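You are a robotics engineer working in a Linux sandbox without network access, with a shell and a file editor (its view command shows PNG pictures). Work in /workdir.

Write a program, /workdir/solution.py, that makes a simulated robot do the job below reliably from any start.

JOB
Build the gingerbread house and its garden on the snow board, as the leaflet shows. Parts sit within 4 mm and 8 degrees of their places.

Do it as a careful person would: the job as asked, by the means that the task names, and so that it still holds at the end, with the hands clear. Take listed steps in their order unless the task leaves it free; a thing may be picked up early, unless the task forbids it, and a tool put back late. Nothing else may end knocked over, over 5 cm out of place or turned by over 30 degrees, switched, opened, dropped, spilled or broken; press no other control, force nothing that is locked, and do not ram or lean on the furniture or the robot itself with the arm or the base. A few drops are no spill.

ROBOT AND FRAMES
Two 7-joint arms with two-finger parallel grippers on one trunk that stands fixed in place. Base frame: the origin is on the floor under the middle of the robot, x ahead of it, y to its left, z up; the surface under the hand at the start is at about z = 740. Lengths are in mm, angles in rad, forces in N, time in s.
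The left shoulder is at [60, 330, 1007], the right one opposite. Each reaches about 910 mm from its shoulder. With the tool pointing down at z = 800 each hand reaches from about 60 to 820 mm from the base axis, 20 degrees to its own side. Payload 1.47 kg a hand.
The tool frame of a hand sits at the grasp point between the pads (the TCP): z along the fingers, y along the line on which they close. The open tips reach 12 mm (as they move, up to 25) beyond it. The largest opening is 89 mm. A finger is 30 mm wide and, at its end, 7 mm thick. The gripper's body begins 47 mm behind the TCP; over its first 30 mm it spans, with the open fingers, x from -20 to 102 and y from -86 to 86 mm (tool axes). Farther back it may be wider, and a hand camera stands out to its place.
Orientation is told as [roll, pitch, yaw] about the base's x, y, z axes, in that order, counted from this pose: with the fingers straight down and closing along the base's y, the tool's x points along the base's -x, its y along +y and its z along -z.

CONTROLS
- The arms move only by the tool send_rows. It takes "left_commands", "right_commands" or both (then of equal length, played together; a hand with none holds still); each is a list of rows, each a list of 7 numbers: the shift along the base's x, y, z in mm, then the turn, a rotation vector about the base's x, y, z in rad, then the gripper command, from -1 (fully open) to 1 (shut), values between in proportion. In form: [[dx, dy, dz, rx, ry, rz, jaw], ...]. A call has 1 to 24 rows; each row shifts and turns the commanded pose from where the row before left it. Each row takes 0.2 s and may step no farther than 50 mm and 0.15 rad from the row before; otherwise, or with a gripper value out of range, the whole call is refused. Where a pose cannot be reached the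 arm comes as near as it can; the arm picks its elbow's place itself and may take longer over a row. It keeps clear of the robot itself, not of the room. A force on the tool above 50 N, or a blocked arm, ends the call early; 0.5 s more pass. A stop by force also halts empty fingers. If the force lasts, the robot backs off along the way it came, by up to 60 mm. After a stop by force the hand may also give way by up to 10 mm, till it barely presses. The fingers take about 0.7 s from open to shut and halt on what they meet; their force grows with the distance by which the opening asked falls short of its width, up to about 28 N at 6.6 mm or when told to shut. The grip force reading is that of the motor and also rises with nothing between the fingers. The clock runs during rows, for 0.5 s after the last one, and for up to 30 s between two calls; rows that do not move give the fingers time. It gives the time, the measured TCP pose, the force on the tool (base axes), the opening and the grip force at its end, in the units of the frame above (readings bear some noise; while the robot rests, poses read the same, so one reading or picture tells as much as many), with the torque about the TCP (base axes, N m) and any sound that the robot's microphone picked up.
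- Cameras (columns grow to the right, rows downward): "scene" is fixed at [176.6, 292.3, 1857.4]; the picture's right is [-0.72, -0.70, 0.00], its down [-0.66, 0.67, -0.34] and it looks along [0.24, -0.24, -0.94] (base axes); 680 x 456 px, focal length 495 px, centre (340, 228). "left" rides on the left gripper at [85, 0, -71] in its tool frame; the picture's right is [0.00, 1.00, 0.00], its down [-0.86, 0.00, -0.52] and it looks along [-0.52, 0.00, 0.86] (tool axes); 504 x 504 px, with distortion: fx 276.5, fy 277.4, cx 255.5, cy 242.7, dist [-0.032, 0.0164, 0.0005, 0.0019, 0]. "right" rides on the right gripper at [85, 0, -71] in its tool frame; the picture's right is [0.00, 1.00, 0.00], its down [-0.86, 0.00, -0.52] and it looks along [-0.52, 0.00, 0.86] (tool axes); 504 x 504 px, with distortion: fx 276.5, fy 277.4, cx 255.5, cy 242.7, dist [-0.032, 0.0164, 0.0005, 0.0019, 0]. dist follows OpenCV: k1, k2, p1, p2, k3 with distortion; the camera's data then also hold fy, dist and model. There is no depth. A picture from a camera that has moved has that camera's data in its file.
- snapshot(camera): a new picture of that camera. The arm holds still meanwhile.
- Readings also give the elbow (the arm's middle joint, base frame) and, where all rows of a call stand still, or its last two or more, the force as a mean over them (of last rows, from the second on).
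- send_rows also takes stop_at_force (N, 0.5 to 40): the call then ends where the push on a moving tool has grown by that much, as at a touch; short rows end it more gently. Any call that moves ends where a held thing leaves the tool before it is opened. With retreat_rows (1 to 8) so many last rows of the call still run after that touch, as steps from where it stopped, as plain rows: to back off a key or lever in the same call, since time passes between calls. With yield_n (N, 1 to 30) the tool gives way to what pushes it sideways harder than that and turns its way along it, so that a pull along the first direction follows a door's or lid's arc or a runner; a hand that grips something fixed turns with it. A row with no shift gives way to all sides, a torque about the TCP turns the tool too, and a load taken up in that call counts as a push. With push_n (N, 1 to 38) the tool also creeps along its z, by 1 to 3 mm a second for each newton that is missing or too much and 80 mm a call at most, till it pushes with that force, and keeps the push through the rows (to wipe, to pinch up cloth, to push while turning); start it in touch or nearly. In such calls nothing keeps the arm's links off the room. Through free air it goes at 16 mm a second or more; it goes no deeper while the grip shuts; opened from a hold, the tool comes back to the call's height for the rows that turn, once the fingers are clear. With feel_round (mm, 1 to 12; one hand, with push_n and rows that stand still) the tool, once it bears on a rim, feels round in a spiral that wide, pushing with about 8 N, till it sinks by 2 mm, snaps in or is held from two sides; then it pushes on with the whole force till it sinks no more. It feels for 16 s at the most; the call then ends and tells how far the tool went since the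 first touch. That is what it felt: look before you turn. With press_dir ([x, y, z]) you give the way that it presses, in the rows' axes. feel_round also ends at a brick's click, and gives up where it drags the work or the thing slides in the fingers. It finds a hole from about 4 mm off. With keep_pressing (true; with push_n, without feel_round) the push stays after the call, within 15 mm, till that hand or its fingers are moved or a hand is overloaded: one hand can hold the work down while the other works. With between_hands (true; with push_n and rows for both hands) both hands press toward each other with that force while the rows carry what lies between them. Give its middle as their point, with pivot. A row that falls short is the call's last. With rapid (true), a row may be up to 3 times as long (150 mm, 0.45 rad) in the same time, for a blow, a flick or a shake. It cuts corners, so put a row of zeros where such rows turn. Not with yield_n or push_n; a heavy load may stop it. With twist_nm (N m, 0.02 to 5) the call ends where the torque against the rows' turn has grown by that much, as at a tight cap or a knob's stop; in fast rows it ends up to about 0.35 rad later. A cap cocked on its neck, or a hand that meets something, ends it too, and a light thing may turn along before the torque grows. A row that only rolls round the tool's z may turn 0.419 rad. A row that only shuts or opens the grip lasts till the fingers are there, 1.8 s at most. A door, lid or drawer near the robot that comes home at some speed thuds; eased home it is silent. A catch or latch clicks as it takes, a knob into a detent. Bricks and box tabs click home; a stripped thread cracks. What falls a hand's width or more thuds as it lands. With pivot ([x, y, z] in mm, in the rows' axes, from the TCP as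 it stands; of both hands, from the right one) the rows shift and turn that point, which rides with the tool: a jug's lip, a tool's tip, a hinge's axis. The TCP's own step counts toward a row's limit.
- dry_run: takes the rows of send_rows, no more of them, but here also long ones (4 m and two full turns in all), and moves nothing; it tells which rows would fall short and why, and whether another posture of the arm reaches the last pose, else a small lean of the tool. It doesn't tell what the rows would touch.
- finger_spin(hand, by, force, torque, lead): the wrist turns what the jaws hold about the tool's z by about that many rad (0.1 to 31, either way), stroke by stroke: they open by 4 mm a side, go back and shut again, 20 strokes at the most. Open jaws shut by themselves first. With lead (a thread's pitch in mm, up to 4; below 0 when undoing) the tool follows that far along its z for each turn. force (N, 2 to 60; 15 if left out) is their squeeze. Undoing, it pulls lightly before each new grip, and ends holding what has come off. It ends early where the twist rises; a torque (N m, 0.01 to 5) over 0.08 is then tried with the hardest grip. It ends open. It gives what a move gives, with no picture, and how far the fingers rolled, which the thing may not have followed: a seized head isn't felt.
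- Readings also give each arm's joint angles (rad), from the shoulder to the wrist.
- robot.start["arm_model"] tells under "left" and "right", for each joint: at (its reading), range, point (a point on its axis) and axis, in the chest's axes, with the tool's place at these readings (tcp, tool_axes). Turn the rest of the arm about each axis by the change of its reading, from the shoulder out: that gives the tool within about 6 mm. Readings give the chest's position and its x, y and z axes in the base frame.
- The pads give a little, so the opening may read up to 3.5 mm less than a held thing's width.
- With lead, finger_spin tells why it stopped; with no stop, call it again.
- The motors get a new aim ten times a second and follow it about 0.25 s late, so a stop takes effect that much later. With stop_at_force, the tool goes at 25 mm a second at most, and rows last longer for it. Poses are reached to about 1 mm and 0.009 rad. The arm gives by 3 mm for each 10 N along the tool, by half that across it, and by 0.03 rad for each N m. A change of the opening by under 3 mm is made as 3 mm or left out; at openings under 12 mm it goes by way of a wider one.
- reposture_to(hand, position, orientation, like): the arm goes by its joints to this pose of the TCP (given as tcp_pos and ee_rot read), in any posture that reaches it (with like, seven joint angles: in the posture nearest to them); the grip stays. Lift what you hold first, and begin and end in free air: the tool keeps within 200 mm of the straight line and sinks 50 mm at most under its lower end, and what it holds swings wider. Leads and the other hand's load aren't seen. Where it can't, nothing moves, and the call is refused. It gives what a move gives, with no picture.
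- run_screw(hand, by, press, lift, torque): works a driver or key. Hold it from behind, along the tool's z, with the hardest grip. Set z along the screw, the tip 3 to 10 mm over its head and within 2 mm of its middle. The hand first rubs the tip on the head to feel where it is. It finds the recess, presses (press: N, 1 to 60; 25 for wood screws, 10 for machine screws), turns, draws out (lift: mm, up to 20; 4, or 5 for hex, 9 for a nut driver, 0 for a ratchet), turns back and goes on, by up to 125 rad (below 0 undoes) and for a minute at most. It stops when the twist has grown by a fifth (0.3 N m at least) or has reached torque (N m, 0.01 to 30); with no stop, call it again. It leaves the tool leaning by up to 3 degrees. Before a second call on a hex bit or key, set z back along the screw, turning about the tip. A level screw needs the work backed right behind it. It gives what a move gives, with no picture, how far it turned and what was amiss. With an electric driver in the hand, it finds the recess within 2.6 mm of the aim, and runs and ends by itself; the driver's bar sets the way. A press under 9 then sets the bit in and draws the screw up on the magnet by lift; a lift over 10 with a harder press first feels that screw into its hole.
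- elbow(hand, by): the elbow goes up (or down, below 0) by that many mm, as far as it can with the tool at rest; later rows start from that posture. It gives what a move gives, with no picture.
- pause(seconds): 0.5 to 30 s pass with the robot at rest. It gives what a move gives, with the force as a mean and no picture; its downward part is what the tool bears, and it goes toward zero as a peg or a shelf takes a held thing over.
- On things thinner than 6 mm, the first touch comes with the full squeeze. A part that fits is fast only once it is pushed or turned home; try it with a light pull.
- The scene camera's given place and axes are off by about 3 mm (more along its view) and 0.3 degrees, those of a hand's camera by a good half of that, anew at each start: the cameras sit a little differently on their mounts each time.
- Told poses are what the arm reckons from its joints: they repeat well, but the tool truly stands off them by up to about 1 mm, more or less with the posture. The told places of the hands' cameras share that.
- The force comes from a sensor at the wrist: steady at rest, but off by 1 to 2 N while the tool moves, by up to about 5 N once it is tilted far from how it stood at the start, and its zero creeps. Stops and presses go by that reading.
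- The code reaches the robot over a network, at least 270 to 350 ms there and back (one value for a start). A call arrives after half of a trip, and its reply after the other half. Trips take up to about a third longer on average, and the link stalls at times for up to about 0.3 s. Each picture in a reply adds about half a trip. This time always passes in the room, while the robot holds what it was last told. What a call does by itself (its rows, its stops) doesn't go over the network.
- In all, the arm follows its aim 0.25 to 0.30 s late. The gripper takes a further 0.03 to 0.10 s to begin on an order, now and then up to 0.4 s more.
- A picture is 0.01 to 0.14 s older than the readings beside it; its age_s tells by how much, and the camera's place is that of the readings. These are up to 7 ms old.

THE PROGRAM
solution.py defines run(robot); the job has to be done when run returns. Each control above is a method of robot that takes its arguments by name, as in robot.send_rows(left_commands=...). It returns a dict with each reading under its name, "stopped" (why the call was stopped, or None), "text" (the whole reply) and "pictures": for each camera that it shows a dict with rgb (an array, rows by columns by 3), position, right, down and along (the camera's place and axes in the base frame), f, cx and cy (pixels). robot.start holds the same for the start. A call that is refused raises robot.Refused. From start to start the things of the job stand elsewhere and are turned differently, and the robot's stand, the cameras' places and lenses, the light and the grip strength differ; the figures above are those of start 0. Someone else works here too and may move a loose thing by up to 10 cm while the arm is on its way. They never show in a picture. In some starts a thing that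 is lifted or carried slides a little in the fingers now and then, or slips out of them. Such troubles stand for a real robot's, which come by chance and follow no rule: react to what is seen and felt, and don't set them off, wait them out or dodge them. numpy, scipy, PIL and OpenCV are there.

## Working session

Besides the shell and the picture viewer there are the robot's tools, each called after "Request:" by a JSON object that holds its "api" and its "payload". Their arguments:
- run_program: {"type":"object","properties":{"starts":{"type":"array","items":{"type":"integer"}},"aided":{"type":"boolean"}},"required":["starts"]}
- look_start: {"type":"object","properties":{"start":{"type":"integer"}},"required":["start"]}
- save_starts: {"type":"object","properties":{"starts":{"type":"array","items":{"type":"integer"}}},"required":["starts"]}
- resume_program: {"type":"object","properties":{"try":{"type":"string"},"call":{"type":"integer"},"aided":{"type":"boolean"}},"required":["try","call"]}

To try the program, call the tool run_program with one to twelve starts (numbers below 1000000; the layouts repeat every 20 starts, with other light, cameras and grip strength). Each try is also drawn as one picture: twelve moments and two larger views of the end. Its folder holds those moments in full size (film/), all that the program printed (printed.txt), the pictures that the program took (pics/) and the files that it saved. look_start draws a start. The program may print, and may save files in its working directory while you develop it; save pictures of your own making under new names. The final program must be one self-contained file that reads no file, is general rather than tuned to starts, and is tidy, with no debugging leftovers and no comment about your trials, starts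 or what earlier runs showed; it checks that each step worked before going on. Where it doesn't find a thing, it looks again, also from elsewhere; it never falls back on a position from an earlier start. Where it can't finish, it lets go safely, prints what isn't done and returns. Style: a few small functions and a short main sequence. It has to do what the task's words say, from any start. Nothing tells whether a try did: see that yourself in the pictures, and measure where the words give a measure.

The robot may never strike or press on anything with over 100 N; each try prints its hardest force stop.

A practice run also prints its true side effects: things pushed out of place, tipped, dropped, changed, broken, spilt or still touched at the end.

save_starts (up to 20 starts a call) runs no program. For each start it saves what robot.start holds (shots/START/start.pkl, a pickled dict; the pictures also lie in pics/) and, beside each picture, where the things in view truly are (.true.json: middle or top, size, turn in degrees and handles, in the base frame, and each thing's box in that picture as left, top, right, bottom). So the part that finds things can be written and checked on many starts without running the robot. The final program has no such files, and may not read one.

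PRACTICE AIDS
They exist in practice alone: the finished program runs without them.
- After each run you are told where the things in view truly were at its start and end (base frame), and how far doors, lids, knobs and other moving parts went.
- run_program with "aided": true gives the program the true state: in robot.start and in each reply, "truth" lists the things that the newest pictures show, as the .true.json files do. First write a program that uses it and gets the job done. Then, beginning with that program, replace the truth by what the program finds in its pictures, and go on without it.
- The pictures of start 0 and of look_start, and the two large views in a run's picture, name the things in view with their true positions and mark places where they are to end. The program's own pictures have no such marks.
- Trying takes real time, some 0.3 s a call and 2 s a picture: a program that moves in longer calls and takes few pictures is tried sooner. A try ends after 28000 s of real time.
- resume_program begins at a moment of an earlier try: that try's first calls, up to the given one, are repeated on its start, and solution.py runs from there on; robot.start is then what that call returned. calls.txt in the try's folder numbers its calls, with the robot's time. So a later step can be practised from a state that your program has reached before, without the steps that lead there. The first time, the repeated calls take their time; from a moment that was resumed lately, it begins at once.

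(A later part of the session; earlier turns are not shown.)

```bash
cd /workdir && cat src/a_geometry.py src/b_vision.py
```

```text
"""Builds the gingerbread house and its garden on the snow board, in the leaflet's order.

Poses are 4x4 matrices in the base frame (mm).  Every thing has a small solid model.  It is
first found by its colours and then measured by fitting its outline to a hand camera's picture.
"""
from contextlib import suppress

import cv2
import numpy as np
from scipy.spatial.transform import Rotation

# ---------------------------------------------------------------- poses

inv = np.linalg.inv
DOWN = np.diag([-1.0, 1.0, -1.0, 1.0])


def at(x=0.0, y=0.0, z=0.0, roll=0.0, pitch=0.0, yaw=0.0):
    """A pose from a place and three angles in degrees."""
    pose = np.eye(4)
    pose[:3, :3] = Rotation.from_euler("xyz", [roll, pitch, yaw], degrees=True).as_matrix()
    pose[:3, 3] = x, y, z
    return pose


def place_of(pose):
    return np.r_[pose[:3, 3], Rotation.from_matrix(pose[:3, :3]).as_euler("xyz", degrees=True)]


def from_vector(v):
    """A pose from a shift and a rotation vector."""
    pose = np.eye(4)
    pose[:3, :3], pose[:3, 3] = cv2.Rodrigues(np.array(v[3:], float))[0], v[:3]
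    return pose


def between(a, b):
    """The shift and the rotation vector, in base axes, that lead from pose a to pose b."""
    turn = Rotation.from_matrix(b[:3, :3] @ a[:3, :3].T).as_rotvec()
    return np.r_[b[:3, 3] - a[:3, 3], turn]


def apart(a, b):
    """How far two poses differ, in mm and in degrees."""
    v = between(a, b)
    return np.linalg.norm(v[:3]), np.degrees(np.linalg.norm(v[3:]))


def carry(pose, points):
    return np.asarray(points, float) @ pose[:3, :3].T + pose[:3, 3]


def lifted(pose, height):
    return at(z=height) @ pose


def withdrawn(tool, distance):
    """A hand drawn back as steeply as it can without a finger meeting what lies between them."""
    way = np.array([0, 0, 1]) - tool[2, 1] * tool[:3, 1]
    return at(*distance * way / np.linalg.norm(way)) @ tool


def heading(pose):
    return np.degrees(np.arctan2(pose[1, 0], pose[0, 0]))


def level(pose, z):
    """The same place and heading, standing upright at height z."""
    return at(*pose[:2, 3], z, yaw=heading(pose))


# ---------------------------------------------------------------- solid models

class Solid:
    """A union of prisms of one colour: its faces, points all over it, and points along its edges.

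    Each edge point has its tangent, and the normal of the prism's cap that it bounds, if any.
    """

    def __init__(self, colour, *prisms, spacing=2.0):
        self.colour, self.faces, edges = colour, [], []
        for rings, low, high, frame in prisms:
            caps = [[carry(frame, np.c_[r, np.full(len(r), h)]) for r in rings] for h in (low, high)]
            self.faces += caps if high > low else caps[:1]
            for a, b in zip(*caps):
                a2, b2, up = np.roll(a, -1, 0), np.roll(b, -1, 0), np.tile(frame[:3, 2], (len(a), 1))
                edges += zip(b, b2, up)
                if high > low:
                    edges += [*zip(a2, a, -up), *zip(a, b, 0 * up)]
                    self.faces += [[np.array(quad)] for quad in zip(a, a2, b2, b)]
        points = []
        for a, b, cap in edges:
            length = np.linalg.norm(b - a)
            count = max(1, int(length / spacing))
            points += [(a + (b - a) * (i + 0.5) / count, (b - a) / length, cap) for i in range(count)]
        self.points, self.tangents, self.caps = self.edges = np.swapaxes(points, 0, 1)
        self.middle = (self.points.min(0) + self.points.max(0)) / 2
        shrink = np.random.default_rng(0).uniform(0, 0.9, (len(points), 1)) ** 0.3
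        self.inside = self.middle + (self.points - self.middle) * shrink


def rectangle(width, depth, x=0.0, y=0.0):
    return np.array([[-1, -1], [1, -1], [1, 1], [-1, 1]]) * [width / 2, depth / 2] + [x, y]


def circle(radius, x=0.0, y=0.0, sides=16):
    angles = np.arange(sides) * 2 * np.pi / sides
    return np.c_[np.cos(angles), np.sin(angles)] * radius + [x, y]


def slab(rings, low, high, frame=at()):
    return rings, low, high, frame


def box(x0, y0, z0, x1, y1, z1):
    return slab([rectangle(x1 - x0, y1 - y0, (x0 + x1) / 2, (y0 + y1) / 2)], z0, z1)


def plate(colour, half):
    """A standing biscuit from the right half of its outline: x along it, y through it, z up."""
    half = np.array(half, float)
    other = half[::-1][half[::-1, 0] > 0] * [-1, 1]
    return Solid(colour, slab([np.r_[half, other]], -3, 3, at(roll=90)))


def ball(colour, radius=11.0):
    heights = np.sin(np.radians(np.arange(7.5, 90, 15))) * radius
    return Solid(colour, *(slab([circle(np.sqrt(radius ** 2 - h ** 2))], -h, h) for h in heights), spacing=4)


TABLE_Z, BOARD_Z, RACK_Z = 740.0, 760.0, 758.0

GABLE = plate("ginger", [(58, 0), (60, 2), (60, 74.5), (49.3, 85), (47, 82), (47, 41), (39, 41), (39, 82),
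                         (36.5, 85), (36.5, 98), (31, 103.5), (35, 109), (35.5, 115), (30, 120.5),
                         (25, 120), (19.5, 115), (0, 134.5)])
WALL = plate("ginger", [(38.7, 0), (41.2, 2.5), (41.2, 30), (48.8, 30), (48.8, 2.5), (51.3, 0), (62, 0), (62, 60)])
DOOR = plate("chocolate", [(14, 0), (16, 2), (16, 44), (14.8, 50.1), (11.3, 55.3), (6.1, 58.8), (0, 60)])
LOWER_TREE = plate("green", [(21.8, 0), (21.8, 13), (28.8, 13), (18, 32), (22.5, 32), (12, 55), (6.3, 55),
                             (3.8, 52.5), (3.8, 33.5)])
UPPER_TREE = plate("green", [(3.8, 21), (3.8, 3), (6.3, 0), (28.8, 0), (18.5, 19), (22.5, 19), (12.5, 39.5),
                             (15.5, 39.5), (0, 68)])
FENCE = plate("wood", [(30, 0), (32, 2), (32, 36), (24, 44), (16, 36), (8, 44), (0, 36)])
ROOF = Solid("ginger", slab([rectangle(140, 100), *(rectangle(11, 17.5, x, 13.5) for x in (-45, 45))], 0, 6))
KNOB = Solid("pink", slab([circle(9, 0, 4.5)], 6, 22))
CANE = Solid("striped", slab([circle(6)], -65, 65, at(pitch=90)))
CANE_REST = Solid("wood", box(-50, -14, -18, 50, 14, 0), spacing=4)
STICK = Solid("white", slab([circle(2.5)], -43, -12), slab([circle(1.7)], -44, -43))
HOLE = Solid("black", slab([circle(3.3)], 0, 0))
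CUTS = [circle(3.3, -27, -80, 8), circle(3.3, 27, -80, 8),
        *(rectangle(length, 7.6, x, y) for length, x, y in [(121.2, 0, -22), (121.2, 0, 68), (33.2, 0, -35), (45.2, -113, -22),
                                                            (45.2, 113, -22), (65.2, -85, -82), (65.2, 85, -82)])]
OPENINGS = Solid("black", slab(CUTS, 0, 0))
BOARD = Solid("snow", slab([rectangle(296, 200, 0, -2), *CUTS], 0, 0))
BOARD_SIDES = Solid("not gold", box(-148, -102, -12.5, 148, 98, 0))
GARDEN_RACK = Solid("wood", box(-100, -80, -18, 100, 80, 0), spacing=4)
WALL_RACK = Solid("baked", box(-75, -76, -18, 75, 76, 0), spacing=4)
LEAFLET = Solid("white", slab([rectangle(420, 297, 0, 148.5)], 0, 0, at(roll=62)), spacing=4)
DRAWINGS = carry(at(roll=62), [(x + dx, y + dy, 0) for x, y in [(-145, 45), (-20, 55), (126, 55), (-145, 135), (-45, 135),
                                                                (55, 135), (155, 135), (53, 228), (160, 228)]
                               for dx, dy in circle(12, sides=6)])
PAD = np.array([(15.7, -22), (15.7, 11), (14.4, 12.3), (-14.4, 12.3), (-15.7, 11), (-15.7, -22)])
OPEN_PADS = Solid("black", *(slab([PAD], y, y + 6.8, at(roll=90)) for y in (-52, 45.2)), spacing=1)


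def fingertip(width):
    """How far the fingers reach beyond the tool point at this opening."""
    return np.sqrt(55 ** 2 - (width / 2 - 8.9) ** 2) - 29.7


def hand_boxes(width):
    """The hand in tool axes as boxes (low corner, high corner): pads, links, body, camera and wrist."""
    y, z = width / 2, fingertip(width)
    finger = np.array([(-15.7, y, z - 35, 15.7, y + 7, z), (-9, y, z - 45, 9, y + 12.5, z - 7),
                       (-15, y, -50, 15, y + 22, z - 40), (-13, y, -75, 13, y + 49, z - 60)])
    mirrored = finger[:, [0, 4, 2, 3, 1, 5]] * [1, -1, 1, 1, -1, 1]
    body = [(-24, -50, -60, 24, 50, -46), (-37, -50, -150, 37, 50, -58), (-60, -20, -115, -37, 20, -80),
            (72, -24, -97, 110, 24, -62), (-55, -55, -300, 55, 55, -150)]
    return np.array([row for pair in zip(finger, mirrored) for row in pair] + body)


CORNERS = [(x, y, z) for x in (0, 3) for y in (1, 4) for z in (2, 5)]


def hand_solid(width, first=0):
    return Solid("black", *(box(*corners) for corners in hand_boxes(width)[first:-2]), spacing=500)

# ---------------------------------------------------------------- pictures

HUES = {"blue": (-0.14, 0.09), "neutral": (0.02, -0.01), "ginger": (0.44, -0.42), "wood": (0.19, -0.44),
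        "green": (-0.45, -0.65), "red": (0.87, -0.09), "yellow": (0.07, -0.88), "pink": (0.28, 0.07)}


def ramp(value, low, high):
    return np.clip((value - low) / (high - low), 0, 1)


def colour_maps(rgb):
    """For each material, how much each pixel looks like it (0 to 1)."""
    smooth = cv2.GaussianBlur(rgb, (0, 0), 0.7) + 6
    red, blue = (np.log(smooth[..., i] / smooth[..., 1]) for i in (0, 2))
    gaps = np.array([np.hypot(red - r, blue - b) for r, b in HUES.values()])
    odds = np.exp((gaps.min(0) - gaps) / 0.035)
    value, pale = smooth.max(2), smooth.min(2)
    maps = dict(zip(HUES, odds / odds.sum(0) * ramp(value, 25, 45)))
    maps["white"] = maps["neutral"] * ramp(value, 85, 125)
    maps["black"] = ramp(value, 85, 50) * ramp(np.abs(red - blue), 0.35, 0.2)
    maps["snow"] = maps["white"] * ramp(pale / cv2.dilate(pale, np.ones((11, 11))), 0.65, 0.87)
    maps["not gold"] = 1 - maps["yellow"]
    maps["striped"] = maps["white"] + maps["red"] + maps["pink"]
    maps["chocolate"] = ramp(red, 0.12, 0.22) * ramp(value, 135, 105) * ramp(red + blue, -0.11, 0.0)
    maps["baked"] = maps["ginger"] + maps["wood"]
    maps["rosy"] = maps["red"] + maps["pink"]
    maps["printed"] = maps["baked"] + maps["rosy"]
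    return {name: m.astype(np.float32) for name, m in maps.items()}


def edge_map(rgb):
    """For each pixel a vector as long as an edge there is clear, at twice the angle of its normal."""
    light = np.log(cv2.GaussianBlur(rgb, (0, 0), 0.7) + 12)
    squares = (cv2.Sobel(light, -1, 1, 0) + 1j * cv2.Sobel(light, -1, 0, 1)) ** 2
    strength = np.abs(squares).sum(2)
    edges = squares.sum(2) / (np.maximum(strength, 0.7 * cv2.dilate(strength, np.ones((3, 3)))) + P["eps"])
    return cv2.GaussianBlur(np.dstack([edges.real, edges.imag]).astype(np.float32), (0, 0), P["blur"])


def sample(image, uv):
    """The image's values at pixel places; 0 outside of it."""
    flat = np.asarray(uv, np.float32).reshape(len(uv), -1, 2)
    values = cv2.remap(image, flat[..., 0], flat[..., 1], cv2.INTER_LINEAR)
    return values.reshape(np.shape(uv)[:-1] + image.shape[2:])


def before_lens(ring, near=10):
    """The part of a polygon, in camera axes, that lies in front of the camera."""
    ahead = ring[:, 2] > near
    if ahead.all():
        return ring
    steps = np.roll(ring, -1, 0) - ring
    cuts = ring + steps * (near - ring[:, 2:]) / (steps[:, 2:] + 1e-9)
    return np.stack([ring, cuts], 1)[np.c_[ahead, ahead != np.roll(ahead, -1)]]


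class View:
    """A picture without distortion, with its camera's pose and its colour maps."""

    def __init__(self, picture, gains, pose):
        f, self.pose = picture["f"], pose
        self.lens = np.array([[f, 0, picture["cx"]], [0, picture.get("fy", f), picture["cy"]], [0, 0, 1]])
        rgb = (picture["rgb"] * gains).astype(np.float32)
        grid = cv2.initUndistortRectifyMap(self.lens, np.array(picture.get("dist", [0.0] * 5), float), None,
                                           self.lens, rgb.shape[1::-1], cv2.CV_32FC1)
        self.rgb = cv2.remap(rgb, *grid, cv2.INTER_CUBIC, borderMode=cv2.BORDER_REPLICATE).clip(0, 255)
        self.maps = colour_maps(self.rgb)

    def project(self, points):
        seen = carry(inv(self.pose), points) @ self.lens.T
        return seen[..., :2] / np.maximum(seen[..., 2:], 1.0)

    def cover(self, bodies, scale=1):
        """A mask of the pixels that the (solid, pose) pairs fill."""
        mask = np.zeros(np.array(self.rgb.shape[:2]) * scale, np.uint8)
        for solid, pose in bodies:
            to_camera = inv(self.pose) @ pose
            for face in solid.faces:
                rings = [before_lens(carry(to_camera, ring)) @ self.lens.T for ring in face]
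                corners = [((r[:, :2] / r[:, 2:] + 0.5) * scale - 0.5) * 16 for r in rings if len(r)]
                if corners:
                    cv2.fillPoly(mask, [c.round().astype(np.int32) for c in corners], 1, shift=4)
        return mask.astype(np.float32)

    def hidden_by(self, bodies):
        return cv2.dilate(self.cover(bodies), np.ones((7, 7)))


def outline(view, solid, pose, hidden, floor=0.0):
    """A view, a solid's colour, its edge points on the visible outline, and their outward normals in the picture."""
    points = carry(pose, solid.points)
    uv = view.project(points)
    along = view.project(points + 0.5 * solid.tangents @ pose[:3, :3].T) - uv
    length = np.linalg.norm(along, axis=1, keepdims=True) + 1e-9
    normals = along[:, ::-1] * [1, -1] / length
    filled = view.cover([(solid, pose)], 3)
    inward = np.subtract(*(sample(filled, (uv + s * normals) * 3 + 1) for s in (-0.9, 0.9)))
    keep = (uv > 8).all(1) & (uv < np.array(view.rgb.shape[1::-1]) - 9).all(1) & (points[:, 2] > floor)
    keep &= (np.abs(inward) > 0.8) & (length[:, 0] > 0.05) & (sample(hidden, uv) == 0)
    return view, solid.colour, points[keep], (normals * np.sign(inward)[:, None])[keep]


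def edge_offsets(view, colour, uv, normals, reach):
    """How far along each normal the colour ends, and whether it clearly does.  Close by, any edge will do."""
    steps = np.arange(-reach - 3, reach + 3.1, 0.5)
    line = uv[:, None] + normals[:, None] * steps[:, None]
    kernel = np.array([[1, 1, 1, 1, 1, 0, 0, 0, -1, -1, -1, -1, -1]], np.float32) / 5
    drop = cv2.filter2D(sample(view.maps[colour], line), -1, kernel)[:, 6:-6]
    if reach <= 3:
        change = cv2.filter2D(np.log(sample(view.rgb, line) + 8), -1, kernel)[:, 6:-6]
        drop = np.maximum(drop, 0.8 * np.tanh(2.5 * np.linalg.norm(change, axis=2)))
    best = np.argmax(drop - 0.25 * np.abs(steps[6:-6]) / max(reach, 6), axis=1)
    offsets, span = steps[6:-6][best], np.arange(-2.5, 2.6, 0.5)
    clear = drop[np.arange(len(uv)), best] > 0.4
    for _ in range(2):
        rgb = sample(view.rgb, uv[:, None] + normals[:, None] * (offsets[:, None] + span)[..., None])
        contrast = rgb[:, 0] - rgb[:, -1]
        share = ((rgb - rgb[:, -1:]) * contrast[:, None]).sum(2) / ((contrast ** 2).sum(1)[:, None] + 1)
        offsets = offsets + np.clip((share[:, 1:-1].sum(1) + 0.5) * 0.5 - 2.5, -1, 1)
    return offsets, clear & (np.linalg.norm(contrast, axis=1) > 10)


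def fit(outlines, frame, slack, reach=10, squash=0.0):
    """The rigid motion that brings outlines onto their pictures' edges, and the share of them that it confirms.

    slack holds how far they may be off along (mm) and about (degrees) the axes of frame,
    and squash by what part they may have given along its y.
    """
    outlines = [o for o in outlines if len(o[2])]
    slack = np.r_[slack[:3], np.radians(slack[3:]), squash, 0.3] + 1e-9
    state = np.zeros(8)  # the shift, the turn, the squash, and how much blur widens the outline

    def pixels(view, points, state):
        return view.project(carry(frame @ from_vector(state[:6]) @ np.diag([1, 1 + state[6], 1, 1]) @ inv(frame), points))

    for span in (reach, reach, max(3, reach // 2), 3, 2):
        rows, offsets = [np.zeros((0, 8))], [[]]
        for view, colour, points, normals in outlines:
            uv = pixels(view, points, state)
            found, clear = edge_offsets(view, colour, uv, normals, span)
            slopes = [((pixels(view, points, state + d) - uv) * normals).sum(1) / 1e-4 for d in np.eye(7, 8) * 1e-4]
            rows.append(np.c_[np.transpose(slopes), np.ones(len(uv))][clear])
            offsets.append(found[clear] - state[7])
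        rows, offsets, step = np.vstack(rows) * slack, np.concatenate(offsets), np.zeros(8)
        for width in np.geomspace(span, max(0.35, span / 8), 8):
            weights = 0.15 / width ** 2 / (1 + ((offsets - rows @ step) / width) ** 2) ** 2
            step = np.linalg.solve(rows.T * weights @ rows + np.eye(8), rows.T * weights @ offsets - state / slack)
        state += step * slack
    fit.state, fit.total, fit.outlines = state, sum(len(o[2]) for o in outlines), [(c, pixels(v, p, state), n) for v, c, p, n in outlines]  # DEV
    confirmed = (np.abs(offsets - rows @ step) < 1).sum()
    return frame @ from_vector(state[:6]) @ inv(frame), confirmed / max(sum(len(o[2]) for o in outlines), 30)


def foot_shift(view, solid, pose, foot, shifts, hidden):
    """Which of the shifts puts a solid's lowest edges where the snow begins, and how clearly they show there.

    A white stick is told from the snow by its shade, a plate from its own shadow by its colour.
    """
    top, channels = (1, [-2, 0, 2.5]) if solid.colour not in ("white", "black") else (15, [0, 0, 1])
    *_, points, normals = outline(view, solid, pose, view.hidden_by([view.hand]))
    heights = carry(inv(foot), points)[:, 2:]
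    points, normals, heights = (values[heights[:, 0] < top] for values in (points, normals, heights))
    sides = (np.abs(normals[:, 0]) > 0.8) & (top > 1)
    if sides.all():
        return np.zeros(3), 0.0
    uv = view.project(points + shifts[:, None] * (1 - heights / 44))
    light = np.log(cv2.GaussianBlur(view.rgb, (0, 0), 0.6) + 8) @ np.float32(channels)
    rise = np.tanh(2 * (sample(light, uv + 1.2 * normals) - sample(light, uv - 1.2 * normals))) * (1 - sample(hidden, uv))
    clarity = rise[:, ~sides].mean(1).clip(0) * (np.abs(rise[:, sides]).sum(1) + 0.01) / (sides.sum() + 0.01)
    spread = (shifts ** 2).sum(1)
    index = np.argmax(clarity / (1 + spread / spread.max()))
    foot_shift.uv = uv[index]  # DEV
    return shifts[index], np.sqrt(clarity[index])


def white_balance(rgb):
    """The gains that make the palest pixels grey."""
    pale = rgb.min(2)
    white = rgb[pale >= np.percentile(pale, 92)].mean(0)
    return white.mean() / white


def told_pose(picture):
    axes = np.array([picture["right"], picture["down"], picture["along"]]).T
    return from_vector(np.r_[picture["position"], Rotation.from_matrix(axes).as_rotvec()])


def camera_mount(view, tool):
    """The camera's pose in tool axes, from where its picture shows the open pads, and the share of them that shows."""
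    hidden = view.hidden_by([(hand_solid(89, first=2), tool)])
    motion, share = fit([outline(view, OPEN_PADS, tool, hidden)], view.pose, [2, 2, 3, 0, 0, 0.2], reach=14)
    return inv(motion @ tool) @ view.pose, share


def placed(places, points):
    """A thing's points at many places, each given as x, y, z, roll, pitch and yaw."""
    turns = Rotation.from_euler("xyz", places[:, 3:], degrees=True).as_matrix()
    return points @ turns.transpose(0, 2, 1) + places[:, None, :3]


def cells(points):
    """Where points lie on the 2 mm grid of a relief."""
    return (points[..., :2] + [0, 700]) / 2


def relief(things):
    """How high things stand over the table."""
    heights = np.zeros((700, 550), np.float32)
    faces = [carry(t.pose, face[0]) for t in things for s in t.solids for face in s.faces]
    for face in sorted(faces, key=lambda face: face[:, 2].mean()):
        cv2.fillPoly(heights, [cells(face).round().astype(np.int32)], face[:, 2].mean() - TABLE_Z)
    return heights


class Search:
    """Seeks a thing by its colours and edges, among places at which its plan can be.

    marks holds points of the plan by colour, and maps, for each view, where those colours and the edges are.
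    The plan's origin is at a fixed height, or else the body's edges rest on a relief, tilted as sway allows.
    """

    def __init__(self, views, maps, marks, height, body, relief, sway):
        self.views, self.maps, self.marks, self.random = views, maps, marks, np.random.default_rng(P.get("seed", 0))
        self.height, self.body, self.relief, self.sway = height, body, relief, np.array(sway)

    def likeness(self, places):
        """How well each view shows the marks at each place."""
        points = {colour: placed(places, marks) for colour, marks in self.marks.items()}
        return np.array([np.prod([sample(maps[c], view.project(p)).mean(1) + 0.02 for c, p in points.items()], 0)
                         for view, maps in zip(self.views, self.maps)]) ** (1 / len(points))

    def sharpness(self, places):
        """How well each view shows, at each place, those edges of a tumbled plate that face it."""
        if not self.sway.all():
            return np.ones((1, 1))
        points, tangents, caps = self.body
        starts, ends, scores = placed(places, points), placed(places, points + tangents), []
        turns = Rotation.from_euler("xyz", places[:, 3:], degrees=True).inv()
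        for view, maps in zip(self.views, self.maps):
            uv, eyes = view.project(starts), turns.apply(view.pose[:3, 3] - places[:, :3])
            facing = np.maximum(eyes @ caps.T, eyes @ np.cross(tangents, caps).T) >= 0
            along = ((view.project(ends) - uv) @ [1, 1j]) ** 2 * facing
            scores.append(-(sample(maps["edges"], uv) @ [1, -1j] * along).real.sum(1) / np.abs(along).sum(1))
        return (P["c"] + np.array(scores)).clip(0) / (P["c"] + 0.3)

    def lowness(self, places):
        """Lets places down onto the relief; tells how low they have come."""
        if self.sway.any():
            points = placed(places, self.body[0])
            places[:, 2] += (TABLE_Z + sample(self.relief, cells(points)) - points[..., 2]).max(1)
        return self.height - places[:, 2]

    def pooled(self, places, scores):
        """One score for each place from those of the views, not all of which need show it."""
        shown = np.array([np.abs(view.project(places[:, :3]) - view.lens[:2, 2]).max(1) < 235 for view in self.views])
        return P["mx"] * scores.max(0) + (1 - P["mx"]) * (scores * shown).sum(0) / shown.sum(0).clip(1)

    def merit(self, places):
        return self.pooled(places, self.likeness(places) * self.sharpness(places))

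    def resting_merit(self, places):
        return np.exp(self.lowness(places) / 500) * self.merit(places)

    def guesses(self, view, chance, points, count=9000):
        """Places that put one of the points on a pixel of its colour; a third of them stand on edge."""
        rows, columns = np.nonzero(chance >= min(0.45, chance.max()))
        rays = self.random.choice(np.c_[columns, rows, np.ones(len(rows))], count) @ inv(view.lens).T @ view.pose[:3, :3].T
        places, upset = np.zeros((count, 6)), self.random.random((count, 1)) ** 2
        angles = self.random.uniform(-1, 1, (count, 3)) * np.c_[upset * [1, 1], np.ones(count)]
        angles[::3, :2] = np.c_[self.random.choice([-1, 1], count), self.random.uniform(-1.5, 1.5, count).round()][::3]
        places[:, 2], places[:, 3:] = self.height, angles * [*(90 * self.sway), 180]
        points = self.random.choice(points, (count, 1))
        for _ in range(3):
            marks = placed(places, points)[:, 0]
            spots = view.pose[:3, 3] + rays * ((marks[:, 2] - view.pose[2, 3]) / np.minimum(rays[:, 2], -0.01))[:, None]
            places[:, :2] += (spots - marks)[:, :2]
            self.lowness(places)
        return places

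    def climb(self, places, merit, steps, scales):
        """Improves places by ever smaller random steps; gives them with the best first."""
        for scale in scales:
            trials = places[:, None] + self.random.normal(0, scale, (len(places), 10, 6)) * steps * (np.arange(10) > 0)[:, None]
            trials[..., 4] = trials[..., 4].clip(-90, 90)
            scores = merit(trials.reshape(-1, 6)).reshape(-1, 10)
            places = trials[np.arange(len(places)), scores.argmax(1)]
        return places[np.argsort(-scores.max(1))]

    def distinct(self, places, count, gap):
        """The first few places that differ by a gap from those before them."""
        points, chosen = placed(places, self.body[0, ::10]), [0]
        for index in range(len(places)):
            if len(chosen) < count and np.linalg.norm(points[chosen] - points[index], axis=2).mean(1).min() > gap:
                chosen.append(index)
        return places[chosen]

    def run(self, near, radius, hints):
        """A few different likely places within a radius or near hints, and how doubtful they are for not having settled."""
        places = [self.guesses(view, maps[colour], points) for view, maps in zip(self.views, self.maps)
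                  for colour, points in self.marks.items() if colour != "blue"]
        places = np.vstack([[*near, self.height, 0, 0, 0], *(p[np.hypot(*(p[:, :2] - near).T) < radius][:P["n0"]] for p in places)])
        size, merit = np.ptp(self.marks["blue"], axis=0).max() / 7, self.merit if self.sway.all() else self.resting_merit
        steps = np.array([size, size, size * self.sway.any() / 2, *(15 * self.sway), 17])
        places = self.climb(places[np.argsort(-self.resting_merit(places))[:P["n1"]]], self.resting_merit, steps, [1, 0.8, 0.6, 0.5, 0.4])
        turned = [place_of(at(*place) @ at(yaw=yaw)) * [1, 1, 1, *self.sway, 1]
                  for place in self.distinct(places, P["nt"], size) for yaw in range(45, 360, 45)]
        places = self.climb(np.vstack([self.distinct(places, P["n2"], size / 2), turned, *hints]), merit, steps, np.geomspace(P["s0"], 0.15, P["k2"]))
        places = self.climb(self.distinct(places, P["n3"], size / 3), merit, steps, np.geomspace(0.3, 0.03, P["k3"]))
        likely = self.distinct(places, 5, size)
        if not self.sway.any():
            return [(place, 1.0) for place in likely]
        scales = np.geomspace(1, 0.03, 16)
        settled = self.climb(likely, self.lowness, [0, 0, 0, *(8 * self.sway), 0], scales)
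        return [*((place, 1.0) for place in self.climb(settled, self.resting_merit, [size, size, 0, 0, 0, 10], scales)),
                *((place, P["doubt"]) for place in likely)]


import os, json
P = dict(mx=0.3, lp=1, c=0.2, n1=500, nt=10, n2=120, s0=0.7, k2=12, n3=30, k3=16, doubt=1.2, base=0.45, em=0.8, eps=0.5, blur=0.8, slack=1, far=0.5, n0=3000, seat=0.85, sp=1, shp=1) | json.loads(os.environ.get("P", "{}"))
```

```bash
cd /workdir && cat src/c_arm.py src/d_things.py
```

```text
# ---------------------------------------------------------------- the arms

TRAVEL_Z, WRIST = 1040.0, 247.0
JAW_WIDTHS, JAW_COMMANDS = [0, 7.9, 22, 44.8, 66.8, 88.7], [0.975, 0.8, 0.5, 0, -0.5, -1]


class Failure(Exception):
    """A step did not work."""


class Arm:
    """One arm with its hand and camera: what it reads, where it can reach, and its moves."""

    def __init__(self, robot, side):
        self.robot, self.side, self.sign = robot, side, 1 if side == "left" else -1
        start, model = robot.start, robot.start["arm_model"][side]
        chest, self.tool = at(*start["chest position"]), at(*model["tcp"])
        chest[:3, :3], self.tool[:3, :3] = np.transpose(start["chest axes"]), np.transpose(model["tool_axes"])
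        self.tool = chest @ self.tool
        self.points, self.axes = carry(chest, model["point"]), model["axis"] @ chest[:3, :3].T
        self.zero, self.limits = np.array(model["at"]), np.transpose(model["range"])
        self.read(start)
        self.jaw, self.gains, self.trust = -1.0, 1.0, 0.0
        self.mount = inv(self.pose) @ told_pose(start["pictures"][side])

    def read(self, reply):
        self.pose = at(*reply[self.side + "_tcp_pos"], *np.degrees(reply[self.side + "_ee_rot"])) @ DOWN
        self.joints = np.array(reply[self.side + "_joint angles"])
        self.width, self.pinch = reply[self.side + "_gripper_width"], reply[self.side + "_gripper_force"]
        self.reply = reply  # DEV

    @property
    def holds(self):
        return self.pinch > 1.2 and self.width > 3

    def force(self): return np.array(self.reply[self.side + "_contact_force"])  # DEV
    def calibrate(self, picture):
        self.gains = white_balance(picture["rgb"])
        mount, share = camera_mount(View(picture, self.gains, self.pose @ self.mount), self.pose)
        if share > self.trust:
            self.mount, self.trust = mount, share

    def look(self):
        self.read(self.robot.pause(seconds=0.5))
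        picture = self.robot.snapshot(camera=self.side)["pictures"][self.side]
        if self.width > 88:
            self.calibrate(picture)
        view = View(picture, self.gains, self.pose @ self.mount)
        view.hand = hand_solid(self.width), self.pose
        view.pic, view.gains, view.width = STATE["pic"], self.gains, self.width  # DEV
        return view

    def forward(self, joints):
        """The tool's pose at these joint angles, and how it moves with each of them."""
        pose, points, axes = np.eye(4), [], []
        for point, axis, angle in zip(self.points, self.axes, joints - self.zero):
            points.append(carry(pose, point))
            axes.append(pose[:3, :3] @ axis)
            turn = from_vector(np.r_[point, axis * angle])
            turn[:3, 3] -= turn[:3, :3] @ point
            pose = pose @ turn
        pose = pose @ self.tool
        return pose, np.c_[np.cross(axes, pose[:3, 3] - points), axes].T

    def posture(self, tool):
        """Joint angles that reach a pose with the elbow up, and their strain (infinite out of reach)."""
        x, y = (tool[:3, 3] - self.points[0])[:2]
        joints = np.array([np.arctan2(y, x) * self.axes[0, 2], 0.3, 0, 1.8, 0, 0.9, 0])
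        scale, pull = np.array([0.005] * 3 + [1] * 3), np.array([0, 0, 2, 0, 1, 0, 0]) * 1e-3
        joints[6] = between(self.forward(joints)[0], tool)[5] * np.sign(self.forward(joints)[1][5, 6])
        for _ in range(30):
            pose, slopes = self.forward(joints)
            error, slopes = between(pose, tool) * scale, slopes * scale[:, None]
            step = np.linalg.solve(slopes.T @ slopes + np.diag(pull + 2e-3), slopes.T @ error - pull * joints)
            joints += step / max(1, np.abs(step).max() / 0.5)
            if np.abs(step).max() < 0.004:
                break
        joints[6] = (joints[6] + np.pi) % (2 * np.pi) - np.pi
        margins = np.r_[joints - self.limits[0], self.limits[1] - joints, joints[3] - 0.75]
        if np.abs(error).max() > 0.012 or margins.min() < 0:
            return joints, np.inf
        awkward = joints[2] ** 2 + joints[4] ** 2 + joints[0] ** 2 + 5 * np.exp(-abs(joints[5]) / 0.2)
        across = -self.sign * carry(tool, [0, 0, -WRIST])[1]
        return joints, np.exp(-margins / 0.15).sum() + 0.1 * awkward + np.exp((across - 260) / 30)

    def ceiling(self, pose):
        """How high the tool can go over this place, turned as it is."""
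        wrist = carry(pose, [0, 0, -WRIST]) - self.points[0]
        return pose[2, 3] - wrist[2] + np.sqrt(max(0.0, 615 ** 2 - (np.hypot(*wrist[:2]) - 76) ** 2))

    def viewpoint(self, spot, turn):
        """A place and heading from which the camera sees a spot aslant, turned that far from looking outward."""
        shoulder = self.points[0, :2]
        x, y = spot - shoulder
        pose = at(*spot, TRAVEL_Z, yaw=np.degrees(np.arctan2(y, x)) + turn * self.sign) @ at(-110)
        reach = np.hypot(*(pose[:2, 3] - shoulder))
        pose[:2, 3] = shoulder + (pose[:2, 3] - shoulder) * np.clip(reach, 300, 580) / reach
        return pose

    def rows(self, path, step):
        rows = []
        for a, b in zip([self.pose, *path], path):
            change = between(a, b)
            count = int(np.ceil(max(np.linalg.norm(change[:3]) / step, np.linalg.norm(change[3:]) / 0.14, 1)))
            rows += [[*map(float, change / count), self.jaw]] * count
        return rows

    def send(self, rows, **options):
        """Plays rows; tells why they were stopped, if they were."""
        for first in range(0, len(rows), 24):
            reply = self.robot.send_rows(**{self.side + "_commands": rows[first:first + 24]}, **options)
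            self.read(reply)
            if reply["stopped"]:
                return reply["stopped"]

    def move(self, *path, step=45):
        stopped = self.send(self.rows(path, step) + [[0, 0, 0, 0, 0, 0, self.jaw]] * 2)
        gap, angle = apart(self.pose, path[-1])
        if stopped or gap > 5 or angle > 3:
            raise Failure(stopped or f"the {self.side} arm fell short by {gap:.0f} mm and {angle:.0f} degrees")

    def feel(self, goal, step=5, force=2, **options):
        """Moves till the hand touches something; tells whether it did."""
        stopped = self.send(self.rows([goal], step), stop_at_force=force, **options)
        if stopped and "force" not in stopped:
            raise Failure(stopped)
        return bool(stopped)

    def set_width(self, *widths):
        for width in widths:
            self.jaw = float(np.interp(width, JAW_WIDTHS, JAW_COMMANDS))
            self.send([[0, 0, 0, 0, 0, 0, self.jaw]])

    def grip(self, width, force):
        """Closes on a thing of this width, no further than that force needs; tells whether it holds it."""
        for more in (0.8, 1.5, 2.2):
            self.set_width(width + 4, width - more - force / 4.2)
            log(f"   grip {more} width {self.width} force {self.pinch}")  # DEV
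            if self.pinch > 0.7 * force:
                break
        return self.pinch > 0.4 * force and abs(self.width - width) < 2.5

    def route(self, goal, joints):
        """A way up, across and down to a pose, along which the hand turns as the joints allow."""
        path, count = [], int(2 + min(16, np.abs(joints - self.joints).max() / 0.25))
        for s in np.linspace(0, 1, count):
            pose = self.forward(self.joints + s * (joints - self.joints))[0] if 0 < s < 1 else (goal if s else self.pose).copy()
            pose[:3, 3] = self.pose[:3, 3] + s * (goal - self.pose)[:3, 3]
            path.append(lifted(pose, max(0.0, min(TRAVEL_Z, self.ceiling(pose)) - pose[2, 3])))
        return [*path, goal]

    def travel(self, goal):
        if np.hypot(*(goal - self.pose)[:2, 3]) < 30 and apart(self.pose, goal)[1] < 20:
            return self.move(goal)
        joints, strain = self.posture(goal)
        path = self.route(goal, joints)
        legs = [[*map(float, between(a, b)), self.jaw] for a, b in zip([self.pose, *path], path)]
        verdict = self.robot.dry_run(**{self.side + "_commands": legs})["text"]
        if "fall short" not in verdict:
            return self.move(*path)
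        log("   dry run:", verdict, self.joints, joints)  # DEV
        with suppress(Failure):
            self.move(path[0])
        angles = Rotation.from_matrix((goal @ DOWN)[:3, :3]).as_euler("xyz")
        try:
            self.read(self.robot.reposture_to(hand=self.side, position=path[-2][:3, 3].tolist(),
                                              orientation=angles.tolist(), like=joints.tolist()))
        except self.robot.Refused as refusal:
            raise Failure(f"the {self.side} arm finds no way there") from refusal
        self.move(goal)

    def park(self):
        homes = [at(300, 520 * self.sign, 1100, yaw=yaw * self.sign) @ DOWN for yaw in range(70, 370, 30)]
        if apart(self.pose, homes[0])[0] > 20:
            self.travel(min(homes, key=lambda home: abs(self.posture(home)[0][6] - self.joints[6])))


# ---------------------------------------------------------------- the things of the job

# How far a thing may be from its known pose: mm along and degrees about three axes.
LOOSE, TUMBLED, CLOSE = [8, 8, 0.6, 0.2, 0.2, 5], [5, 5, 3, 4, 4, 5], [1.5, 1.5, 0.6, 0.2, 0.2, 0.6]
IN_SLOT, ON_BOARD, IN_HAND = [1, 0.7, 0.5, 1.5, 0.5, 0.5], [2, 2, 3, 3, 3, 3], [3, 0.1, 3, 1, 6, 2]
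ROUGH = [3, 3, 1, 0.5, 0.5, 1]


# Where a plate can be held by its rim: first a span for the pads' corners, then some for their whole width.
SPANS = {GABLE: [(73, at(z=92)), (73, at(z=102))],
         WALL: [(60, at(x, z=30, pitch=90)) for x in (0, 0, -24, 24)],
         DOOR: [(32, at(z=35)), (32, at(z=36)), (32, at(z=20)), (60, at(z=30, pitch=90))],
         LOWER_TREE: [(45, at(z=32)), (45, at(z=36)), (57.6, at(z=16)), (55, at(z=27.5, pitch=90))],
         UPPER_TREE: [(31, at(z=39.5)), (45, at(z=26)), (57.6, at(z=10)), (68, at(z=34, pitch=90))],
         FENCE: [(64, at(z=31)), (64, at(z=20)), (44, at(z=22, pitch=90))]}


class Thing:
    """A thing with its pose relative to its base: the board, a rack, an arm, or None for the table.

    signs holds, by colour, further points of it that help to tell it from other things.
    """

    def __init__(self, name, solids, local, base=None, **signs):
        self.name, self.solids, self.local, self.base, self.signs = name, solids, local, base, signs
        self.found, self.sway = base is not None, (0, 0)
        self.points = np.vstack([solid.points for solid in solids])

    @property
    def pose(self):
        return self.local if self.base is None else self.base.pose @ self.local

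    @property
    def middle(self):
        return carry(self.pose, self.solids[0].middle)

    @property
    def slack(self):
        return LOOSE

    def put(self, pose, base):
        self.base, self.local = base, pose if base is None else inv(base.pose) @ pose


class Part(Thing):
    """A thing to be built in.

    It may stand at any of goals on the board.  Unless that is in a slot or hole of the board, it
    goes in against its own z, by depth, if it is within play.  lying is its pose on the table, and
    freedom tells whether it can come to lie rolled and pitched.  grips can build it in, or at least stand
    it up at one of stands; turning_grips can only put it down anew.
    """

    def __init__(self, name, solids, local, base, goals, lying, grips, turning_grips=(),
                 depth=0, play=(2.5, 2.5), freedom=(1, 1), **signs):
        super().__init__(name, solids, local, base, **signs)
        self.goals, self.lying, self.depth, self.play, self.freedom = goals, lying, depth, play, freedom
        self.grips, self.turning_grips = grips, list(turning_grips)
        self.home, self.stands, self.grip = (base, local), [], None

    @property
    def slack(self):
        return TUMBLED if self.sway[0] and self.pose[2, :3] @ self.lying[2, :3] < 0.999 else LOOSE

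    def lose(self):
        """Forgets all but where it was last."""
        self.put(at(*self.middle[:2]) @ self.lying, None)
        self.found, self.sway = False, self.freedom


class Grip:
    """A way to hold a part: the opening, the force, the fingertips' pose in its frame, and how much less it is liked."""

    def __init__(self, width, force, tips, drawback=0.0):
        self.width, self.force, self.drawback = width, force, drawback
        self.tool = tips @ DOWN @ at(z=-fingertip(width))
        self.opening = max(28, width + 14)


class Seat:
    """A part's goal on a base, and the way into it.  Offsets count from the rim, where the part's tip enters.

    A plate goes into a slot with one corner ahead, a little inside of the slot's end on that side.
    """

    def __init__(self, part, base, goal):
        points = carry(goal, part.points)
        bottom = points[:, 2].min()
        self.base, self.goal, self.in_hole, self.misses = base, goal, base is not None and bottom < -5, []
        self.depth, self.play, self.side, self.lean = part.depth, part.play, 0, at()
        end = goal if part.depth else level(goal, goal[2, 3])
        self.doubt = 2 + 1.5 * np.array(part.play)
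        if self.in_hole:
            foot = points[points[:, 2] < bottom + 3]
            (x, y, _), half = (foot.min(0) + foot.max(0)) / 2, np.ptp(foot[:, 0]) / 2
            self.depth = -bottom
            if half < 5:
                self.play, self.doubt, end = (0.7, 0.7), (3.5, 2.2), level(goal, bottom)
                self.beside = 0, -np.copysign(11, goal[1, 1])
            else:
                self.play, self.doubt, self.beside, self.side = (20, 0.6), (30, 2.8), (0, -8), 1 if x > -1 else -1
                self.lean = at(x=-3.5 * self.side, pitch=self.side * np.degrees(3 / half))
                end = at(x + self.side * half, y, bottom)
        self.tip, self.rim = inv(goal) @ end, end @ at(z=self.depth)

    def next_aim(self):
        """The likeliest offset of the opening, given where it was missed and how surely."""
        spots = np.mgrid[-8:8.1:0.25, -8:8.1:0.25].transpose(1, 2, 0)
        chance = (1 + ((spots / self.doubt) ** 2).sum(2)) ** -3

        def hits(aim):
            return np.exp(-(((spots - aim) / self.play) ** 4).sum(2))

        for *miss, certainty in self.misses:
            chance *= 1 - certainty * hits(miss)
        return spots.reshape(-1, 2)[cv2.filter2D(chance, -1, hits(0), borderType=cv2.BORDER_CONSTANT).argmax()]

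    def world(self, pose):
        return pose if self.base is None else self.base.pose @ pose

    def poses(self):
        """Where the hand needs room for this seat.  On the table the fingertips may arrive before the part."""
        return [self.world(self.goal), self.pose()] if self.base else [lifted(self.goal, 4)]

    def pose(self, x=0.0, y=0.0, z=0.0):
        return self.world(self.rim @ at(x, y, z) @ self.lean @ inv(self.tip))

    def offset(self, pose):
        return (inv(self.world(self.rim)) @ pose @ self.tip)[:3, 3] - self.lean[:3, 3]

    def shifted(self, pose, *shift):
        rim = self.world(self.rim)
        return rim @ at(*shift) @ inv(rim) @ pose


def face_grips(height):
    return [Grip(6, 18, at(z=height, pitch=lean, yaw=yaw), abs(lean) / 100)
            for yaw in (0, 180) for lean in (0, -20, 20, -32, 32, -45, 45, -60, 60)]


def edge_grips(width, force, out, leans):
    return [Grip(width, force, at(0, side * out * np.sign(lean), 17.5 + 15.7 * np.sin(np.radians(abs(lean))),
                                  pitch=lean, yaw=90 * side), 0.3 * rank)
            for side in (-1, 1) for rank, lean in enumerate(leans)]


def corner_grips(width, force, spot, inset, yaws, leans, drawback=1.5):
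    """Grips on a lying part, at a spot of it that lies inset from the pads' lowest corner."""
    return [Grip(width, force, spot @ at(pitch=lean, yaw=yaw) @ at(x=(inset - 15.7) * np.sign(lean), z=-inset),
                 drawback + abs(lean - leans[0]) / 50 + abs(np.sin(np.radians(yaw)))) for yaw in yaws for lean in leans]


def rim_grips(force, spans, yaws, leans):
    """Grips across a plate that does not stand, from either face; a span is a width and the place of its middle."""
    return [grip for width, spot in spans for face in both_ways(at()) for inset in (2.1, 6)
            for grip in corner_grips(width, force, face @ spot @ at(pitch=-90, yaw=-90), inset, yaws, leans, 2.6 - inset / 10)]


def both_ways(pose):
    return [pose, pose @ at(yaw=180)]


def parts_in_order(wall_rack, garden_rack):
    """The parts as the leaflet lists them; the board's x points right and its y to the back."""
    def racked(name, solid, rack, x, y, goal, grips, depth=0):
        force, (narrow, *wide) = min(16, grips[0].force), SPANS[solid]
        turning = rim_grips(force, [narrow], (0, 180), (35, -35)) + rim_grips(force, wide, (0, 180), [0])
        part = Part(name, [solid], at(x, y, -11), rack, both_ways(goal), at(z=TABLE_Z + 3, roll=90),
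                    grips + rim_grips(force, [narrow], [0], (52, 44)), turning + face_grips(28) * (solid is DOOR), depth)
        if solid is WALL:
            part.stands = [at(x, -82, 50, yaw=yaw) @ at(30, pitch=-90) for x in (-85, 85) for yaw in (0, 180)]
        return part

    def roof(side):
        goal = at(0, 23, 122.5, yaw=90 * side) @ at(roll=45) @ at(y=-47.5)
        grips = [Grip(18, 6.5, at(0, 4.5, 8.5, yaw=yaw), yaw % 180 / 60) for yaw in (0, 90, 180, 270)]
        return Part("roof panel", [ROOF, KNOB], at(z=TABLE_Z), None, [goal], at(z=TABLE_Z), grips,
                    depth=12, play=(1.2, 2.5), pink=KNOB.inside)

    def lollipop(colour, x):
        lying, hold = at(z=TABLE_Z + 11, pitch=78), (22, 17, at(pitch=-78), 6.6)
        part = Part(colour + " lollipop", [ball(colour), STICK], lying, None,
                    [at(x, -80, 32, yaw=yaw) for yaw in range(0, 360, 15)], lying, corner_grips(*hold, [0], (52, 43)),
                    corner_grips(*hold, (0, 25, -25, 180, 155, 205), (0, 20, -20)), freedom=(0, 1), white=STICK.inside)
        part.lose()
        return part

    rolls = [at(roll=roll, yaw=yaw) for roll in (0, 10, -10, 20, -20) for yaw in (0, 180)]
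    return [
        *(racked("gable", GABLE, wall_rack, 0, y, at(0, row, -12), face_grips(98)) for y, row in ((57, 68), (19, -22))),
        *(racked("side wall", WALL, wall_rack, 0, y, at(x, 23, 0, yaw=90), face_grips(34), 73)
          for y, x in ((-19, 43), (-57, -43))),
        racked("door", DOOR, garden_rack, -55, -20, at(0, -35, -12), edge_grips(32, 20, 8.5, (-25, -32, 40))),
        roof(-1), roof(1),
        Part("candy stick", [CANE], at(z=758), None, [at(0, 23, 131, yaw=90) @ turn for turn in rolls], at(z=TABLE_Z + 6),
             [Grip(12, 11, turn @ at(z=-3.5), abs(turn[2, 1])) for turn in rolls], freedom=(0, 1), rosy=CANE.inside),
        *(racked("lower tree", LOWER_TREE, garden_rack, 50, y, at(x, -22, -12), face_grips(26))
          for x, y in ((-113, -60), (113, -20))),
        *(racked("upper tree", UPPER_TREE, garden_rack, 50, y, at(x, -22, 1, yaw=90), face_grips(46), 42)
          for x, y in ((-113, 20), (113, 60))),
        *(racked("fence", FENCE, garden_rack, -55, y, at(x, -82, -12), edge_grips(64, 13, 0, (0, -8, -15, 35)))
          for x, y in ((-85, 20), (85, 60))),
        lollipop("red", -27), lollipop("yellow", 27)]
```

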